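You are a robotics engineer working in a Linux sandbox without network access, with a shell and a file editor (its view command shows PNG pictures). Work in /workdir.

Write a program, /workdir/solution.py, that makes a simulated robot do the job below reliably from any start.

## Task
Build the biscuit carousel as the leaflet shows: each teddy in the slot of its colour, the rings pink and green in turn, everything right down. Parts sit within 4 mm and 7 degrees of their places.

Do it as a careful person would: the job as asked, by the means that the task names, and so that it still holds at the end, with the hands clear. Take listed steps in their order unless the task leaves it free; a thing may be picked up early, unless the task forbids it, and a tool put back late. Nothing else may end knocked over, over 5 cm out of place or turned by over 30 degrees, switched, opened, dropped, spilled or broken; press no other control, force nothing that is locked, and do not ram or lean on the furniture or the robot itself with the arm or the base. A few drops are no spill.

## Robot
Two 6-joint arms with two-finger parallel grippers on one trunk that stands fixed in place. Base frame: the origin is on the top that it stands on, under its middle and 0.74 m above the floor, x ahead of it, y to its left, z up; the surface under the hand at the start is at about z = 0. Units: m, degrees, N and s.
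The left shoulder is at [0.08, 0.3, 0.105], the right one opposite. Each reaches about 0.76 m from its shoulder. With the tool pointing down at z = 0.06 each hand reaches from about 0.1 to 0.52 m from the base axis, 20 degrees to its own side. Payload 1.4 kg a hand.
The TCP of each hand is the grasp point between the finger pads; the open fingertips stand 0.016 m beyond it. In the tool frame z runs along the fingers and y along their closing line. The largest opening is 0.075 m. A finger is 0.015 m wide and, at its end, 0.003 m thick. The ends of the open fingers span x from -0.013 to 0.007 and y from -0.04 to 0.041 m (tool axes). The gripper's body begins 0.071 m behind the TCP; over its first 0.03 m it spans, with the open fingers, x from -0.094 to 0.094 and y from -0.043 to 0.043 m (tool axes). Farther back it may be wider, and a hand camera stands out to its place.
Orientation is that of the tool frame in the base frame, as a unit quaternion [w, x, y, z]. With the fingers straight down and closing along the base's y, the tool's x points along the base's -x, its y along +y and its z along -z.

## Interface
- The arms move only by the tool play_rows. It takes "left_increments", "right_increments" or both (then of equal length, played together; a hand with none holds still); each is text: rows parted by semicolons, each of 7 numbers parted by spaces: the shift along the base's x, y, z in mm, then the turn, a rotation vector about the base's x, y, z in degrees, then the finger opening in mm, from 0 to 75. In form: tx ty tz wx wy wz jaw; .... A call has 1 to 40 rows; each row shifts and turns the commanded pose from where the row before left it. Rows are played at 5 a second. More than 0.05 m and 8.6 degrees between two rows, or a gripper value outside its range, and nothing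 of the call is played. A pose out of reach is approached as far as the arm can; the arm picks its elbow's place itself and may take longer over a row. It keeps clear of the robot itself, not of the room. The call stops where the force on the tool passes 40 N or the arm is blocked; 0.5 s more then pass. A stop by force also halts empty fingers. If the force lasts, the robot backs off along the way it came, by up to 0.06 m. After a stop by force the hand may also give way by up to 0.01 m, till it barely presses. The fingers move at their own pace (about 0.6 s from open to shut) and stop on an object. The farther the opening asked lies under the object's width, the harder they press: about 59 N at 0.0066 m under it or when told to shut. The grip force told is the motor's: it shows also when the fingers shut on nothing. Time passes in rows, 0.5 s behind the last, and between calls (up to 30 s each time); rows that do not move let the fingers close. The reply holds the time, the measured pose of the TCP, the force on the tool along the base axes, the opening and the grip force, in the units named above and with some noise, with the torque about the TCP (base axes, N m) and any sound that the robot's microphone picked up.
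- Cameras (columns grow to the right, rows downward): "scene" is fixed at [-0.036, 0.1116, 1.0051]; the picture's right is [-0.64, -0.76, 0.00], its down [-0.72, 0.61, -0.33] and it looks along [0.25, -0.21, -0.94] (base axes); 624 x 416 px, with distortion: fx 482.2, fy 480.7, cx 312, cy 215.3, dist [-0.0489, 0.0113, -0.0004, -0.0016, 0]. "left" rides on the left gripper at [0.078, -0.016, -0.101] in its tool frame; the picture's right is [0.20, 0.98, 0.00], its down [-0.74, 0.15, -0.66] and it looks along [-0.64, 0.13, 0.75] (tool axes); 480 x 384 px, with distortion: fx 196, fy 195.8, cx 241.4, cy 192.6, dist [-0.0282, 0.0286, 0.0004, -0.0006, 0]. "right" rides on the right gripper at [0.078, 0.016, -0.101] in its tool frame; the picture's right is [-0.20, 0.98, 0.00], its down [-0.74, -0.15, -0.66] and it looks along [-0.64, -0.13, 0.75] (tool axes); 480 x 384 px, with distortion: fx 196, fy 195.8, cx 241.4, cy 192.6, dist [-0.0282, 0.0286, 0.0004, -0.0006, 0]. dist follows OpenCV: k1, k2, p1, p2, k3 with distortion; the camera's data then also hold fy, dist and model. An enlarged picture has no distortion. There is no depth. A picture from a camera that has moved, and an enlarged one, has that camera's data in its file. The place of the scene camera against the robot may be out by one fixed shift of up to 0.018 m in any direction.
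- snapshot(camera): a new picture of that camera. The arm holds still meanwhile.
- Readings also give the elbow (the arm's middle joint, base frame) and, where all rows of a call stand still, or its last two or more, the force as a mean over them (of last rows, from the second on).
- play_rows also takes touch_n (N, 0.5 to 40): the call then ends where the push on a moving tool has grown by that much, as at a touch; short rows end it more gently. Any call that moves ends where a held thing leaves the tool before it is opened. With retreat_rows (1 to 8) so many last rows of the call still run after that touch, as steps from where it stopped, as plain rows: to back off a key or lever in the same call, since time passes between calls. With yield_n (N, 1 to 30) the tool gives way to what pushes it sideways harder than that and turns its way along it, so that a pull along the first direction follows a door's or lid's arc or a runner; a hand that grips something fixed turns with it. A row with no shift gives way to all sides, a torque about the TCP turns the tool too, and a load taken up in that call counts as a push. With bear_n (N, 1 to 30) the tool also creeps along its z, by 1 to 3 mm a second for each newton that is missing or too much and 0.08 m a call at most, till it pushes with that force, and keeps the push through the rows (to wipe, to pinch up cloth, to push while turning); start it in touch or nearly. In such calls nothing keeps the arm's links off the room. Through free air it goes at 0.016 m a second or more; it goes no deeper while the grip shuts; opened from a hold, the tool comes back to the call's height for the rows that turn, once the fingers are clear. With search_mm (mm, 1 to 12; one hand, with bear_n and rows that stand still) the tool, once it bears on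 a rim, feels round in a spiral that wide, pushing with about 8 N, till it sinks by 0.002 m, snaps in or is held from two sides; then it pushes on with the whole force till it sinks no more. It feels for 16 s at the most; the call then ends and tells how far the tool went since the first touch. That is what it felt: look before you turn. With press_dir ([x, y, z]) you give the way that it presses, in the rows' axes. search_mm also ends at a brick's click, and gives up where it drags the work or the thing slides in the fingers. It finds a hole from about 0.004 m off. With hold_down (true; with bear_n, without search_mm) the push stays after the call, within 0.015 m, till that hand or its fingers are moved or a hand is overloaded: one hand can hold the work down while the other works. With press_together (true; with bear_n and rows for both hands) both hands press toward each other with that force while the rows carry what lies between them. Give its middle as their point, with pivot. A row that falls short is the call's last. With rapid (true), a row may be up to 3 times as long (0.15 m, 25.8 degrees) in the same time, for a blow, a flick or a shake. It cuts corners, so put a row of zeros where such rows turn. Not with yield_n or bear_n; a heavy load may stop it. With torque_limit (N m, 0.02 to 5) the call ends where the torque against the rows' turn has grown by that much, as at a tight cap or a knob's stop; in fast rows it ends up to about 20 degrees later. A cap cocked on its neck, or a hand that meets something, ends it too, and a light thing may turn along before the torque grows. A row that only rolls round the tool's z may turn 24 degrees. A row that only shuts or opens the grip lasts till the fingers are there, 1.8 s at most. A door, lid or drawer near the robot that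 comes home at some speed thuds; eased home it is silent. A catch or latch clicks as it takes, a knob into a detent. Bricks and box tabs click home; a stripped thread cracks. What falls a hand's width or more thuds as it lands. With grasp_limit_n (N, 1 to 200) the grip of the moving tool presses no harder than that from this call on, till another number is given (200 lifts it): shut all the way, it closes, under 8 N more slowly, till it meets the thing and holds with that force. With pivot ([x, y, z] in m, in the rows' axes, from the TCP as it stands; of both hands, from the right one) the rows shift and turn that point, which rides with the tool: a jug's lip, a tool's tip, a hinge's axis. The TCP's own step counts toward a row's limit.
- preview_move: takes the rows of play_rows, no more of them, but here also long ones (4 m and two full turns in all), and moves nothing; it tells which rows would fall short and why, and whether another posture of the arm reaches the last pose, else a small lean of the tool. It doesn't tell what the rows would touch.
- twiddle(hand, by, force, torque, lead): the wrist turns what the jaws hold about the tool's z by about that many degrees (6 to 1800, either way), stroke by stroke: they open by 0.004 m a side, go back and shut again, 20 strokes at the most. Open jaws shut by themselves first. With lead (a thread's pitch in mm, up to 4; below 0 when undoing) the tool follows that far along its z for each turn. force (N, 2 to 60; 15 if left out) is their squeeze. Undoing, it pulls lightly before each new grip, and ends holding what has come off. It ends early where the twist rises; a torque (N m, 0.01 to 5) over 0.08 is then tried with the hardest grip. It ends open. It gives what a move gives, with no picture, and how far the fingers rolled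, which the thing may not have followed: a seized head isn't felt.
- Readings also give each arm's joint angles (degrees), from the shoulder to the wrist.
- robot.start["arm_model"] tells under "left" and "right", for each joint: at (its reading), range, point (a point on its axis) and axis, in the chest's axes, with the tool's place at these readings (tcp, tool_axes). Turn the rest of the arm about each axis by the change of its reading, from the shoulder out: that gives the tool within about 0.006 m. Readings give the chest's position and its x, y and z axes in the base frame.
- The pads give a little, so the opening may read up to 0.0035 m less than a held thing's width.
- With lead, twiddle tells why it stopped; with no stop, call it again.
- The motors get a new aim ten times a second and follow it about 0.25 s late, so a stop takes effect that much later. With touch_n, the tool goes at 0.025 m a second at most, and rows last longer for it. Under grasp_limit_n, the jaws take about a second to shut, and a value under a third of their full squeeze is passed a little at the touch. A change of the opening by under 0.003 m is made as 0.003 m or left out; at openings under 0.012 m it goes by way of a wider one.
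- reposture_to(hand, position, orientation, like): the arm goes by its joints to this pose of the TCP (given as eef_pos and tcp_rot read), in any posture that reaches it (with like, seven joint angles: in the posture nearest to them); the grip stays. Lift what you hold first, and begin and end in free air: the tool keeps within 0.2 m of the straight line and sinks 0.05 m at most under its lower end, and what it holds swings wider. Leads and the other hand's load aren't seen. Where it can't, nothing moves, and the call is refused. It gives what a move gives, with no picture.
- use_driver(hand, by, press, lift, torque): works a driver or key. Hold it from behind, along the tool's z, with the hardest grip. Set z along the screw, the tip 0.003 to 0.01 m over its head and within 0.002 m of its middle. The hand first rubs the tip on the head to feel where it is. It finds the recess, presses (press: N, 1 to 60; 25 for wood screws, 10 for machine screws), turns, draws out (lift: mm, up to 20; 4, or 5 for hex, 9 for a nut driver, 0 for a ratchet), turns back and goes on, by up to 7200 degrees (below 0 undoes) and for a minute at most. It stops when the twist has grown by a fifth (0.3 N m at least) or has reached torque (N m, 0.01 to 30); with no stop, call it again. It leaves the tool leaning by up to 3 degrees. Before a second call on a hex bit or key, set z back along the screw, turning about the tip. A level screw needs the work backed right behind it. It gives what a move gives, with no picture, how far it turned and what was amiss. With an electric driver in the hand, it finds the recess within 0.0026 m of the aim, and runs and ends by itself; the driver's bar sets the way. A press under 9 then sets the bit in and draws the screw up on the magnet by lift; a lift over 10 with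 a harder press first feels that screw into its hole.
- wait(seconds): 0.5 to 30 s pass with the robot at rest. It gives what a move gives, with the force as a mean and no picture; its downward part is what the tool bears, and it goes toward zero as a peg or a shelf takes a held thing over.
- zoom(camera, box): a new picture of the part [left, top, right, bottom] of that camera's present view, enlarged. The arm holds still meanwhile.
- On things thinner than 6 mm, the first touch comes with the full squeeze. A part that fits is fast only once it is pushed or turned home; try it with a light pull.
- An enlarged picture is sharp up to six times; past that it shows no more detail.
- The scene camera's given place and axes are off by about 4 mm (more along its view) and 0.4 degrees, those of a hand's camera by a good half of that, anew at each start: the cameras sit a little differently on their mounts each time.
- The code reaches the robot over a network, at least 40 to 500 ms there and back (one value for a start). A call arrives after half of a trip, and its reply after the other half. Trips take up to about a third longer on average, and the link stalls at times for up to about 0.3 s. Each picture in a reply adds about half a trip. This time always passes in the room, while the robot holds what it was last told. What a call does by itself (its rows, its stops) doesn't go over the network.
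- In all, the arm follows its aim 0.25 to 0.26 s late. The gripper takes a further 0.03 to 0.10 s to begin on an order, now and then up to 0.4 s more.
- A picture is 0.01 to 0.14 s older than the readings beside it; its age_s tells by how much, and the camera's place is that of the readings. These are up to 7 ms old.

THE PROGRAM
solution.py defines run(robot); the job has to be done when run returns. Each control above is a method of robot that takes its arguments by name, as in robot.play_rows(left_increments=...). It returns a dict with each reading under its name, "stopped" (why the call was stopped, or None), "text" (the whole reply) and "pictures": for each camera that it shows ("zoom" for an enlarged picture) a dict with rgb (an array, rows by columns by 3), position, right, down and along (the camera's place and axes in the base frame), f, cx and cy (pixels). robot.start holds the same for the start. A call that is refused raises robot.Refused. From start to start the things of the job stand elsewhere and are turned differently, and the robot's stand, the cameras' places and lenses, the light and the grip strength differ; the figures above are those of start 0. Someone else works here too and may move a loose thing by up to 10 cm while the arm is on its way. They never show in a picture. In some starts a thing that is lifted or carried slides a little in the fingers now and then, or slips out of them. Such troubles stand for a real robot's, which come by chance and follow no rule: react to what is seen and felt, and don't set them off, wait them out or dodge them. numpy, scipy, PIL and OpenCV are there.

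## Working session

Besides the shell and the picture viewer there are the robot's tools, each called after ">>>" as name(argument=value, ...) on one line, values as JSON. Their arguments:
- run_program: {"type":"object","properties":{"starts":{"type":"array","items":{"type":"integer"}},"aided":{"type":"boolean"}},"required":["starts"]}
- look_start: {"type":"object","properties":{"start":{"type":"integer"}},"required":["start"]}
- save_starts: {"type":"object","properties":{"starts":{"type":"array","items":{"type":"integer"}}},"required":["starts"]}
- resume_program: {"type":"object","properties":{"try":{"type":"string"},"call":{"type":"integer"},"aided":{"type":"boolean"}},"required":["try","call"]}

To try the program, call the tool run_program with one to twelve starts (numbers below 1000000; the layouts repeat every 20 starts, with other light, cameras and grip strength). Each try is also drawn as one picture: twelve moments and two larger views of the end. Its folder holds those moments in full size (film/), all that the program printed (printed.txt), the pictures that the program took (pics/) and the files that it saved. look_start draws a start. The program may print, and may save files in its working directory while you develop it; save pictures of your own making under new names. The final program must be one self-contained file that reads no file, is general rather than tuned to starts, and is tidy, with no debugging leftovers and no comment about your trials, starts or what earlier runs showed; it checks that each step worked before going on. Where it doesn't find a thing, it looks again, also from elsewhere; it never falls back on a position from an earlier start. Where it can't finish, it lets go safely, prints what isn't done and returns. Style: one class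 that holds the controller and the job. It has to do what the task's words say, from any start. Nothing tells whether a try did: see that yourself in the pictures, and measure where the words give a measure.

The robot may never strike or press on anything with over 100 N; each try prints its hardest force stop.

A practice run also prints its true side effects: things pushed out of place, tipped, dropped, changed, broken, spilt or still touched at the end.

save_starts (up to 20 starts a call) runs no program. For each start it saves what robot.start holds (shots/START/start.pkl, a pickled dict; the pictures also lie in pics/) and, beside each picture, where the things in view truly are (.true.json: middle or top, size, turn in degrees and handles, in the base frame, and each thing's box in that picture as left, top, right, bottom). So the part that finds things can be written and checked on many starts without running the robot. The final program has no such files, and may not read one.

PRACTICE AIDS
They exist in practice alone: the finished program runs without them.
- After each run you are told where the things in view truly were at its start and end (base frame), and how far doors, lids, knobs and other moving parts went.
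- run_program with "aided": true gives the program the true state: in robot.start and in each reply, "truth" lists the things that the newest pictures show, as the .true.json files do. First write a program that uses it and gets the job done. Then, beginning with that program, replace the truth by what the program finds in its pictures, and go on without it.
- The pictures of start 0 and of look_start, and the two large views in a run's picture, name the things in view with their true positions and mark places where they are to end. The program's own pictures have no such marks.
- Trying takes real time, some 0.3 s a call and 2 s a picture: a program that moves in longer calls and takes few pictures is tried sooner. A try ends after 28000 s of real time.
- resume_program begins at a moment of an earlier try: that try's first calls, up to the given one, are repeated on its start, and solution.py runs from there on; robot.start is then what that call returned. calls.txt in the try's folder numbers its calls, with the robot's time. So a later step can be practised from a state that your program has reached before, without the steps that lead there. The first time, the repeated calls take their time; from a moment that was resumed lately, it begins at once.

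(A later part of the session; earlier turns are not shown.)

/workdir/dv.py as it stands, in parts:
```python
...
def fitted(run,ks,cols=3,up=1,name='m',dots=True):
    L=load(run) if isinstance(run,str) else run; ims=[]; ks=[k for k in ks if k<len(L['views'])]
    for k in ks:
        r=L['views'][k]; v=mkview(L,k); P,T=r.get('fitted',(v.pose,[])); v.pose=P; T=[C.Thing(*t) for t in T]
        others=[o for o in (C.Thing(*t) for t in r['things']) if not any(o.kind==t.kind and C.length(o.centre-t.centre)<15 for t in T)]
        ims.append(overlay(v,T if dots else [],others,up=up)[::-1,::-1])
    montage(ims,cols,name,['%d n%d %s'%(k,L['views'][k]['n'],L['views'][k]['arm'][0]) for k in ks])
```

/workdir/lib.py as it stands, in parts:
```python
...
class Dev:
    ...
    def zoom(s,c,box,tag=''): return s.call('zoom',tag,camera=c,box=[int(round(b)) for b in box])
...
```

```bash
cd /workdir && cat > solution.py <<'EOF'
def run(robot):
    def go(*ws,**k):
        r=robot.play_rows(right_increments=';'.join('0 0 0 0 0 0 %s'%w for w in ws),**k); print(ws,r['time_s'],r['right_gripper_width'],r['right_grasp_force'],r['right_eef_pos'],r.get('heard')); return r
    go(30,grasp_limit_n=200)
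    for w in (25,24,23,22,21,20,19.5,19,18.5,18,17.5,17):
        r=go(w+3.2,w)
        r=robot.wait(seconds=0.5); print('     ',r['right_gripper_width'],r['right_grasp_force'])
        if r['right_grasp_force']>4: break
    r=robot.play_rows(right_increments=';'.join(['0 0 8 0 0 0 %s'%w]*6)); print(r['time_s'],r['right_gripper_width'],r['right_grasp_force'],r.get('heard'))
    p=robot.zoom(camera='right',box=[140,130,340,290])
EOF
```

```text
(no output)
```

>>> resume_program(try="018_start4", call=450, aided=true)

```text
start 4: the program ran to its end; ended at 904 s after 13 calls; force stops 0; side effects: cr kiss0 is still touched; picture: runs/022_start4/film.png
truly, at the start (base frame, m): carousel base middle [0.364, -0.054, 0.065], turned -89.0 degrees; carousel teddy middle [0.401, 0.175, 0.042], turned -90.0 degrees; striped sugar pole middle [0.466, 0.301, 0.067], turned -90.0 degrees; meringue middle [0.267, -0.217, 0.017], turned -87.0 degrees; carousel teddy middle [0.401, 0.295, 0.042], turned -90.0 degrees; striped sugar pole middle [0.466, 0.253, 0.067], turned -90.0 degrees; meringue middle [0.27, -0.267, 0.017], turned -87.0 degrees; carousel teddy middle [0.401, 0.115, 0.042], turned -90.0 degrees; striped sugar pole middle [0.466, 0.205, 0.067], turned -90.0 degrees; meringue middle [0.272, -0.317, 0.017], turned -87.0 degrees; carousel teddy middle [0.401, 0.235, 0.042], turned -90.0 degrees; striped sugar pole middle [0.466, 0.157, 0.067], turned -90.0 degrees; meringue middle [0.275, -0.367, 0.017], turned -87.0 degrees; ring biscuit middle [0.315, 0.315, 0.016], turned 150.0 degrees; ring biscuit middle [0.331, 0.205, 0.016], turned -90.0 degrees; ring biscuit middle [0.331, 0.123, 0.016], turned -90.0 degrees
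truly, at the end (base frame, m): carousel base middle [0.364, -0.054, 0.065], turned -90.0 degrees; carousel teddy middle [0.306, -0.054, 0.047], turned -90.0 degrees; meringue middle [0.262, -0.217, 0.057], turned -83.0 degrees; striped sugar pole middle [0.406, -0.011, 0.067], turned -128.0 degrees; meringue middle [0.27, -0.267, 0.017], turned -87.0 degrees; carousel teddy middle [0.422, -0.054, 0.047], turned -90.0 degrees; striped sugar pole middle [0.322, -0.096, 0.067], turned -118.0 degrees; meringue middle [0.272, -0.317, 0.017], turned -87.0 degrees; carousel teddy middle [0.364, 0.005, 0.047], turned 0.0 degrees; striped sugar pole middle [0.321, -0.012, 0.067], turned -116.0 degrees; meringue middle [0.405, -0.095, 0.129], turned -27.0 degrees; ring biscuit middle [0.364, -0.054, 0.068], turned 137.0 degrees; ring biscuit middle [0.364, -0.053, 0.084], turned -134.0 degrees; ring biscuit middle [0.364, -0.053, 0.1], turned -134.0 degrees; ring biscuit middle [0.364, -0.054, 0.052], turned -96.0 degrees; ring biscuit middle [0.363, -0.054, 0.036], turned -180.0 degrees
(30,) 888.6 0.0302 0.0 [0.2614, -0.222, 0.0238] None
(28.2, 25) 889.9 0.0241 0.1 [0.2615, -0.2215, 0.0238] None
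      0.0241 0.0
(27.2, 24) 892.9 0.0241 0.1 [0.2614, -0.2215, 0.0237] None
      0.0241 0.0
(26.2, 23) 895.3 0.023 0.1 [0.2613, -0.2215, 0.0236] None
      0.023 0.0
(25.2, 22) 897.8 0.0223 0.0 [0.2608, -0.2212, 0.023] None
      0.0223 0.0
(24.2, 21) 900.2 0.0202 8.4 [0.2612, -0.2215, 0.0229] None
      0.0202 8.5
903.5 0.0202 8.2 None
```

```bash
cd /workdir
python3 -c "
import dv
dv.fitted('018',list(range(40,46)),3,up=1)"
```

```text
(no output)
```

View /workdir/v/m.png

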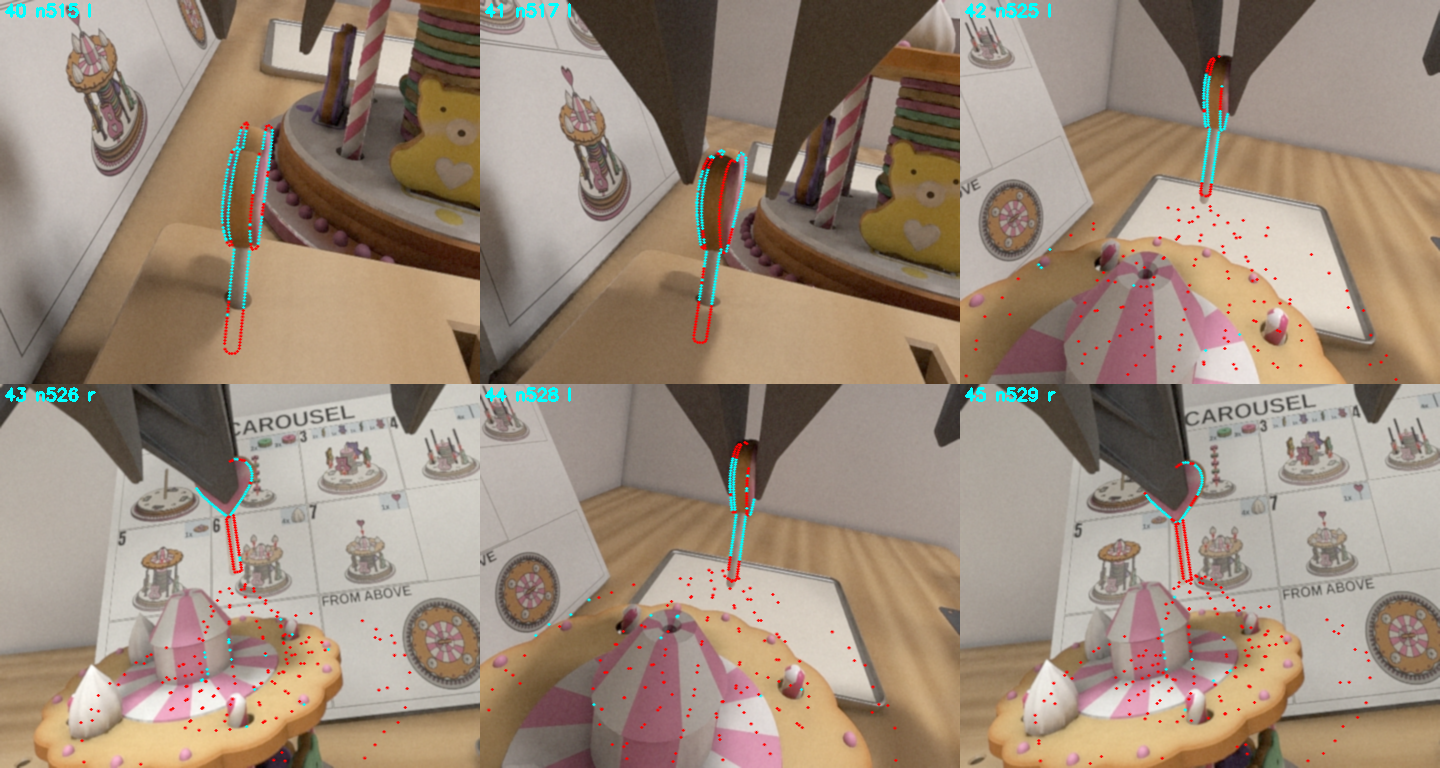

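```bash
cd /workdir; ls; wc -l src/*.py
```

```text
__pycache__
an1.py
an2.py
an3.py
an4.py
an5.py
an6.py
build.sh
cal_006_start12.pkl
cal_006_start4.pkl
carousel.py
dv.py
harness.py
kin.py
lay.py
lib.py
meas.py
mont.py
o1.txt
o2.txt
pics
runs
selfcol.pkl
servo.pkl
shots
shp.py
sim.py
solution.py
src
start0
t1.py
t10.py
t11.py
t12.py
t13.py
t14.py
t15.py
t16.py
t17.py
t2.py
t3.py
t4.py
t5.py
t6.py
t7.py
t8.py
t9.py
v
vis.py
   91 src/a_geometry.py
  267 src/b_shapes.py
  246 src/c_vision.py
  141 src/d_arm.py
  614 src/e_job.py
 1359 total
```

```bash
cd /workdir; cat src/a_geometry.py src/b_shapes.py
```

```text
"""Builds the biscuit carousel with a two-armed robot.

Every part is known as a painted mesh and is located by fitting its edges to the hand cameras'
pictures. The arms are calibrated on the carousel's base. One hand carries a part while the other
watches from the side. Lengths are in millimetres, and poses are 4 x 4 matrices in the base frame.
"""
from collections import Counter, defaultdict
from dataclasses import dataclass, field
from functools import lru_cache
from itertools import product

import cv2
import numpy as np
from numpy.lib.stride_tricks import sliding_window_view
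from scipy.optimize import least_squares
from scipy.sparse.csgraph import dijkstra
from scipy.spatial import ConvexHull
from scipy.spatial.transform import Rotation

# ---------------------------------------------------------------- poses

X, Y, Z = np.eye(3)


def pose(position=(0, 0, 0), rotation=np.eye(3)):
    result = np.eye(4)
    result[:3, :3], result[:3, 3] = rotation, position
    return result


def shift(x=0, y=0, z=0):
    return pose((x, y, z))


def spin(vector):
    return cv2.Rodrigues(np.array(vector, float))[0]


def turn(axis, degrees):
    return pose(rotation=spin(axis * np.radians(degrees)))


def inverse(frame):
    return pose(-frame[:3, 3] @ frame[:3, :3], frame[:3, :3].T)


def apply(frame, points):
    return np.asarray(points) @ frame[:3, :3].T + frame[:3, 3]


def from_twist(twist):
    return pose(twist[:3], spin(twist[3:]))


def to_twist(frame):
    return np.r_[frame[:3, 3], Rotation.from_matrix(frame[:3, :3]).as_rotvec()]


def spread(x, y, z, about_x, about_y, about_z):
    """Standard deviations of a pose, given in millimetres and degrees."""
    return np.r_[x, y, z, np.radians([about_x, about_y, about_z])]


def length(vectors):
    return np.linalg.norm(vectors, axis=-1)


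def unit(vectors):
    return vectors / np.maximum(length(vectors), 1e-9)[..., None]


def angle(a, b):
    return np.degrees(np.arccos(np.clip(unit(a) @ unit(b), -1, 1)))


def heading(vector):
    return np.degrees(np.arctan2(vector[1], vector[0]))


def aligned(frame, like, period):
    """A frame turned about its z, by whole periods if it has one, to come nearest to another."""
    between = frame[:3, :3].T @ like[:3, :3]
    yaw = heading((between[0, 0] + between[1, 1], between[1, 0] - between[0, 1]))
    return frame @ turn(Z, period * round(yaw / period) if period else yaw)


def pointing(azimuth, tilt):
    """Tool orientation with the fingers tilted from straight down toward an azimuth."""
    return turn(Z, azimuth) @ turn(Y, 180 - tilt)


# ---------------------------------------------------------------- painted meshes

PAINTS = ('plain', 'pink', 'green', 'purple', 'yellow', 'white', 'red', 'pale', 'biscuit')
SLOT_COLOURS = ('purple', 'yellow', 'pink', 'green')
DECK, DOWEL_TOP, SLOT_RADIUS, HOLE_RADIUS = 28, 131, 58, 60
RING_HEIGHT, POLE_LENGTH, STRIPE_PITCH, ROOF_PLATE, ROOF_HEIGHT = 16, 118, 19, 8, 50
TAB, STICK, POLE_DEPTH, STICK_DEPTH = 14, 28, 20, 16
UPRIGHT = turn(X, 90)


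class Shape:
    """Painted triangles for the cameras, and blocks (centre, half sizes, corner radius) for the planner."""

    def __init__(self, pieces, blocks=()):
        self.triangles = np.concatenate([triangles for triangles, _ in pieces])
        self.paints = np.concatenate([paints for _, paints in pieces])
        self.blocks = np.array(blocks, float).reshape(-1, 7)
        corners = self.triangles.reshape(-1, 3)
        self.centre = (corners.min(0) + corners.max(0)) / 2
        self.radius = length(corners - self.centre).max()
        first, second, third = self.triangles.transpose(1, 0, 2)
        self.normals = np.cross(second - first, third - first)
        ids = np.unique(corners.round(3) + 0.0, axis=0, return_inverse=True)[1].reshape(-1, 3).tolist()
        owner = {(face[k], face[k - 2]): i for i, face in enumerate(ids) for k in range(3)}
        self.neighbours = np.array([[owner.get((face[k - 2], face[k]), -1) for k in range(3)] for face in ids])

    def surface(self, spacing):
        """Points all over the surface, about a spacing apart."""
        points = []
        for corners in self.triangles:
            cuts = int(length(corners - np.roll(corners, 1, 0)).max() / spacing * 1.5) + 1
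            shares = np.array([(i, j, cuts - i - j) for i in range(cuts + 1) for j in range(cuts + 1 - i)])
            points.append(shares @ corners / cuts)
        points = np.concatenate([self.triangles.reshape(-1, 3), *points])
        return points[np.unique(points // spacing, axis=0, return_index=True)[1]]

    def borders(self, eye):
        """Start, end and paint of the edges at which a paint ends, as seen from the eye."""
        facing = np.einsum('ij,ij->i', self.normals, eye - self.triangles[:, 0]) > 0
        shown = np.append(np.where(facing, self.paints, 0), 0)
        face, k = np.nonzero((shown[:-1, None] > 0) & (shown[self.neighbours] != shown[:-1, None]))
        return self.triangles[face, k], self.triangles[face, k - 2], self.paints[face]


def skin(loops, paint):
    """Surface through counter-clockwise loops; paint is a name or a function of angle and height."""
    ahead = np.roll(loops, -1, axis=1)
    triangles = np.concatenate([np.stack([loops[:-1], ahead[:-1], ahead[1:]], 2),
                                np.stack([loops[:-1], ahead[1:], loops[1:]], 2)]).reshape(-1, 3, 3)
    sides = triangles[:, 1:] - triangles[:, :1]
    triangles = triangles[length(np.cross(sides[:, 0], sides[:, 1])) > 1e-6]
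    names = [paint if isinstance(paint, str) else paint(heading(middle), middle[2]) for middle in triangles.mean(1)]
    return triangles, np.array([PAINTS.index(name) for name in names])


def circle(sides):
    angles = np.arange(sides) * 2 * np.pi / sides
    return np.c_[np.cos(angles), np.sin(angles)]


def loft(outline, profile, paint):
    """An outline scaled and raised by each (scale, height) of the profile."""
    return skin(np.array([np.c_[outline * scale, np.full(len(outline), z)] for scale, z in profile]), paint)


def mirrored(half):
    half = np.array(half, float)
    return np.r_[half, half[-2:0:-1] * (-1, 1)]


def moved(frame, *pieces):
    return [(apply(frame, triangles), paints) for triangles, paints in pieces]


def hull(points):
    points = np.array(points, float)
    solid = ConvexHull(points)
    triangles = points[solid.simplices]
    normals = np.cross(triangles[:, 1] - triangles[:, 0], triangles[:, 2] - triangles[:, 0])
    inward = np.einsum('ij,ij->i', normals, solid.equations[:, :3]) < 0
    triangles[inward] = triangles[inward, ::-1]
    return triangles, np.zeros(len(triangles), int)


def box(*spans):
    return hull(list(product(*spans)))


def drum(radius, low, high):
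    return 0, 0, (low + high) / 2, radius, radius, (high - low) / 2, radius


def slab(half_x, half_y, low, high):
    return 0, 0, (low + high) / 2, half_x, half_y, (high - low) / 2, 0


def stripes(count, phase=0):
    return lambda azimuth, _: ('pink', 'white')[int((azimuth - phase) % 360 * count / 360) % 2]


def iced(outline, colour, core, face):
    """A biscuit lying flat, iced on both faces."""
    icing = loft(outline, [(1, core), (0.99, face - 0.7), (0.95, face), (0, face)], colour)
    return [loft(outline, [(0, -core), (1.03, -core), (1.03, core), (0, core)], 'plain'),
            icing, *moved(turn(Y, 180), icing)]


HEART = mirrored([(0, -17), (3.6, -13.4), (8.4, -8.4), (12.6, -3.6), (15.1, 0.6), (15.8, 4), (15.1, 7.6),
                  (12.6, 11), (8.1, 12.6), (4.2, 11.5), (1.5, 9), (0, 6.7)])
TEDDY = mirrored([(0, 15.1), (4.7, 15.4), (9.2, 16), (13.2, 14.9), (16.7, 15.3), (20.5, 17.3), (23.2, 20.5),
                  (24.3, 24.5), (24, 27.3), (22.2, 29.7), (19.2, 30.7), (16.5, 33), (13.7, 37.5), (13.1, 39.4),
                  (14.7, 42.5), (16.4, 47), (17, 51.5), (16.6, 55), (16.8, 56.3), (18, 58.7), (17.9, 61),
                  (16.5, 62.8), (14.2, 63.5), (12.2, 63.1), (10.7, 61.7), (9.5, 59.9), (5.2, 60.7), (0, 60.9)])


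def base_shape(_):
    pieces = [loft(circle(32), [(100, 0), (100, 5), (84, 5), (84, DECK - 2.4), (0, DECK - 2.4)], 'plain'),
              loft(circle(64), [(83, DECK - 2.4), (83, DECK - 1.6), (81.4, DECK), (0, DECK)], 'white'),
              loft(circle(12), [(4, DECK), (4, DOWEL_TOP - 4), (2, DOWEL_TOP), (0, DOWEL_TOP)], 'biscuit')]
    corners = np.repeat([(1, 1), (-1, 1), (-1, -1), (1, -1)], 4, 0) * (4.6, 13.6)
    arcs = circle(12)[[(3 * side + k) % 12 for side in range(4) for k in range(4)]]
    frame = np.array([np.c_[corners + radius * arcs + (SLOT_RADIUS, 0), np.zeros(16)] for radius in (4.95, 2.85)])
    for k, colour in enumerate(SLOT_COLOURS):
        dot = moved(shift(74), loft(circle(16), [(5.2, 0), (0, 0)], colour))
        pieces += moved(turn(Z, 90 * k) @ shift(z=DECK + 0.1), skin(frame, colour), *dot)
    return Shape(pieces, [drum(100, 0, 12), drum(84, 0, DECK), drum(4, DECK, DOWEL_TOP)])


def ring_shape(colour):
    layers = [loft(circle(32), [(20.2, low), (radius, low + 0.8), (radius, high - 0.8), (20.2, high)], paint)
              for low, high, radius, paint in ((0, 4.5, 21, colour), (4.5, 11.5, 21.7, 'plain'), (11.5, 16, 21, colour))]
    faces = [loft(circle(32), [(5.5, 0), (20.2, 0)], colour),
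             loft(circle(32), [(20.2, 16), (5.5, 16), (5.5, 11.5)], colour),
             loft(circle(32), [(5.5, 11.5), (5.5, 0)], 'plain')]
    return Shape(layers + faces, [drum(21.5, 0, RING_HEIGHT)])


def teddy_shape(colour):
    face = (moved(shift(y=-9.3), loft(HEART * (0.456, 0.443), [(1, 5.4), (0, 5.4)], 'white'))
            + moved(shift(y=8.6), loft(circle(16), [(5.6, 5.4), (0, 5.4)], 'white')))
    body = iced(TEDDY - (0, 36), colour, 3, 5) + face + moved(turn(Y, 180), *face)
    return Shape(moved(shift(z=36) @ UPRIGHT, *body) + [box((-12, 12), (-3, 3), (0, 16))],
                 [slab(12, 3, 0, TAB), slab(25, 5, TAB, 32), slab(18.5, 5, 32, 64)])


def pole_shape(_):
    pitch = STRIPE_PITCH / 6
    ends = [2.5, POLE_LENGTH - 2.5]
    heights = np.r_[ends[0], POLE_LENGTH / 2 + pitch * np.arange(-17, 18), ends[1]]
    profile = [(0, 0), (2, 0)] + [(4.55, z) for z in heights] + [(2, POLE_LENGTH), (0, POLE_LENGTH)]

    def helix(azimuth, z):
        return ('red', 'white')[int((azimuth - (z - POLE_LENGTH / 2) * 30 / pitch) % 180 // 90)]

    return Shape([loft(circle(12), profile, helix)], [drum(4.5, 0, POLE_LENGTH)])


def meringue_shape(_):
    profile = [(0, 0), (10.6, 0), (11.8, 3), (12, 6), (11, 10), (8.2, 15), (4.5, 20.5), (0.5, 26.3), (0, 26.3)]
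    return Shape([loft(circle(24), profile, 'pale')], [drum(12, 0, 13), drum(8, 13, 26)])


def roof_shape(_):
    scallops = circle(96) * (75.8 + 4.1 * abs(np.cos(np.arange(96) * np.pi / 6)))[:, None]
    pieces = [loft(scallops, [(0, 0), (1, 0), (1, ROOF_PLATE), (0, ROOF_PLATE)], 'biscuit'),
              loft(circle(48), [(45.2, ROOF_PLATE), (45.2, ROOF_PLATE + 1.2), (21.1, 12)], stripes(16)),
              loft(circle(24), [(21.1, 12), (21.1, 33.2), (9, ROOF_HEIGHT), (4, ROOF_HEIGHT)], stripes(8))]
    bead = loft(circle(8), [(2, 0), (2.25, 1.1), (1.6, 2.5), (0, 3.1)], 'pink')
    for k in range(16):
        if k % 4 != 2:
            pieces += moved(turn(Z, 22.5 * k) @ shift(73, 0, ROOF_PLATE), bead)
    return Shape(pieces, [drum(80, 0, ROOF_PLATE), drum(45, 0, 11), drum(21, 0, 38), drum(14, 0, ROOF_HEIGHT)])


def heart_shape(_):
    stick = loft(circle(8), [(0, 0), (2, 0), (2, STICK + 2)], 'white')
    return Shape(moved(shift(z=STICK + 17) @ UPRIGHT, *iced(HEART, 'pink', 2.5, 4)) + [stick],
                 [drum(2, 0, STICK), slab(9, 4, STICK, STICK + 9), slab(16, 4, STICK + 9, STICK + 30)])


@dataclass(frozen=True)
class Grip:
    width: float  # between the fingers
    height: float  # above the part's foot
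    bearings: tuple = tuple(range(0, 360, 15))  # toward which the fingers may lean
    penalty: float = 0
    floor: float = 0  # height above the foot that the fingertips stay over


@dataclass(frozen=True)
class Kind:
    make_shape: object
    rest_height: float  # of its foot, where it is laid out
    leeway: tuple  # how far it may be off that height, off the vertical and off a guess at its turn
    symmetry: int  # degrees after which it looks the same, 0 if round
    period: int  # degrees after which it fits its seat again, 0 if it always does
    grips: tuple = ()
    likeness: float = 0.58  # that a picture must have with it


KINDS = {
    'base': Kind(base_shape, 0, (3, 0.2, 10), 360, 360),
    'roof': Kind(roof_shape, 4, (3, 1, 10), 90, 90, (Grip(42, 24, floor=12),)),
    'teddy': Kind(teddy_shape, 10, (3, 2, 10), 180, 180, (Grip(10, 40, (0, 180)), Grip(35, 54, (90, 270), 6))),
    'ring': Kind(ring_shape, 4, (3, 12, 0.01), 0, 0, (Grip(43, 9.5),)),
    'pole': Kind(pole_shape, 8, (0.1, 3, 90), 180, 0, (Grip(9, 92), Grip(9, 76))),
    'heart': Kind(heart_shape, 10, (3, 3, 10), 180, 180, (Grip(8, STICK + 15, (0, 180)), Grip(32, STICK + 20, (90, 270), 6))),
    'meringue': Kind(meringue_shape, 4, (3, 1, 0.01), 0, 0, (Grip(24, 9),), likeness=0.67),
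}


@lru_cache(None)
def shape_of(kind, colour):
    return KINDS[kind].make_shape(colour)


@dataclass(eq=False)
class Thing:
    kind: str
    colour: str
    pose: np.ndarray
    shape: Shape = None

    def __post_init__(self):
        self.shape = self.shape or shape_of(self.kind, self.colour)

    def __str__(self):
        return f'{self.colour} {self.kind}'

    @property
    def centre(self):
        return apply(self.pose, self.shape.centre)

    @property
    def foot(self):
        return self.pose[:3, 3]

    @property
    def on_top(self):
        """Its pose, raised where an error of measurement puts it into the table."""
        return shift(z=max(0, -apply(self.pose, self.shape.triangles)[..., 2].min())) @ self.pose


def fixture(frame, block):
    """A plain block that stands in the way."""
    centre, half = np.array(block[:3]), np.array(block[3:6])
    return Thing('fixture', 'plain', frame, Shape([box(*zip(centre - half, centre + half))], [block]))


class Obstacles:
    def __init__(self, things):
        frames = np.array([thing.pose @ pose(block[:3]) for thing in things for block in thing.shape.blocks])
        blocks = np.concatenate([thing.shape.blocks for thing in things])
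        self.axes, self.centres = frames[:, :3, :3].astype(np.float32), frames[:, None, :3, 3].astype(np.float32)
        self.halves, self.corners = blocks[:, None, 3:6].astype(np.float32), blocks[:, 6:].astype(np.float32)

    def distances(self, points):
        """From each point to the nearest block; below zero inside one."""
        beyond = abs((points.astype(np.float32) - self.centres) @ self.axes) - self.halves
        across = outside(beyond[..., 0] + self.corners, beyond[..., 1] + self.corners) - self.corners
        return outside(across, beyond[..., 2]).min(0)


def outside(a, b):
    return np.sqrt(np.maximum(a, 0) ** 2 + np.maximum(b, 0) ** 2) + np.minimum(np.maximum(a, b), 0)
```

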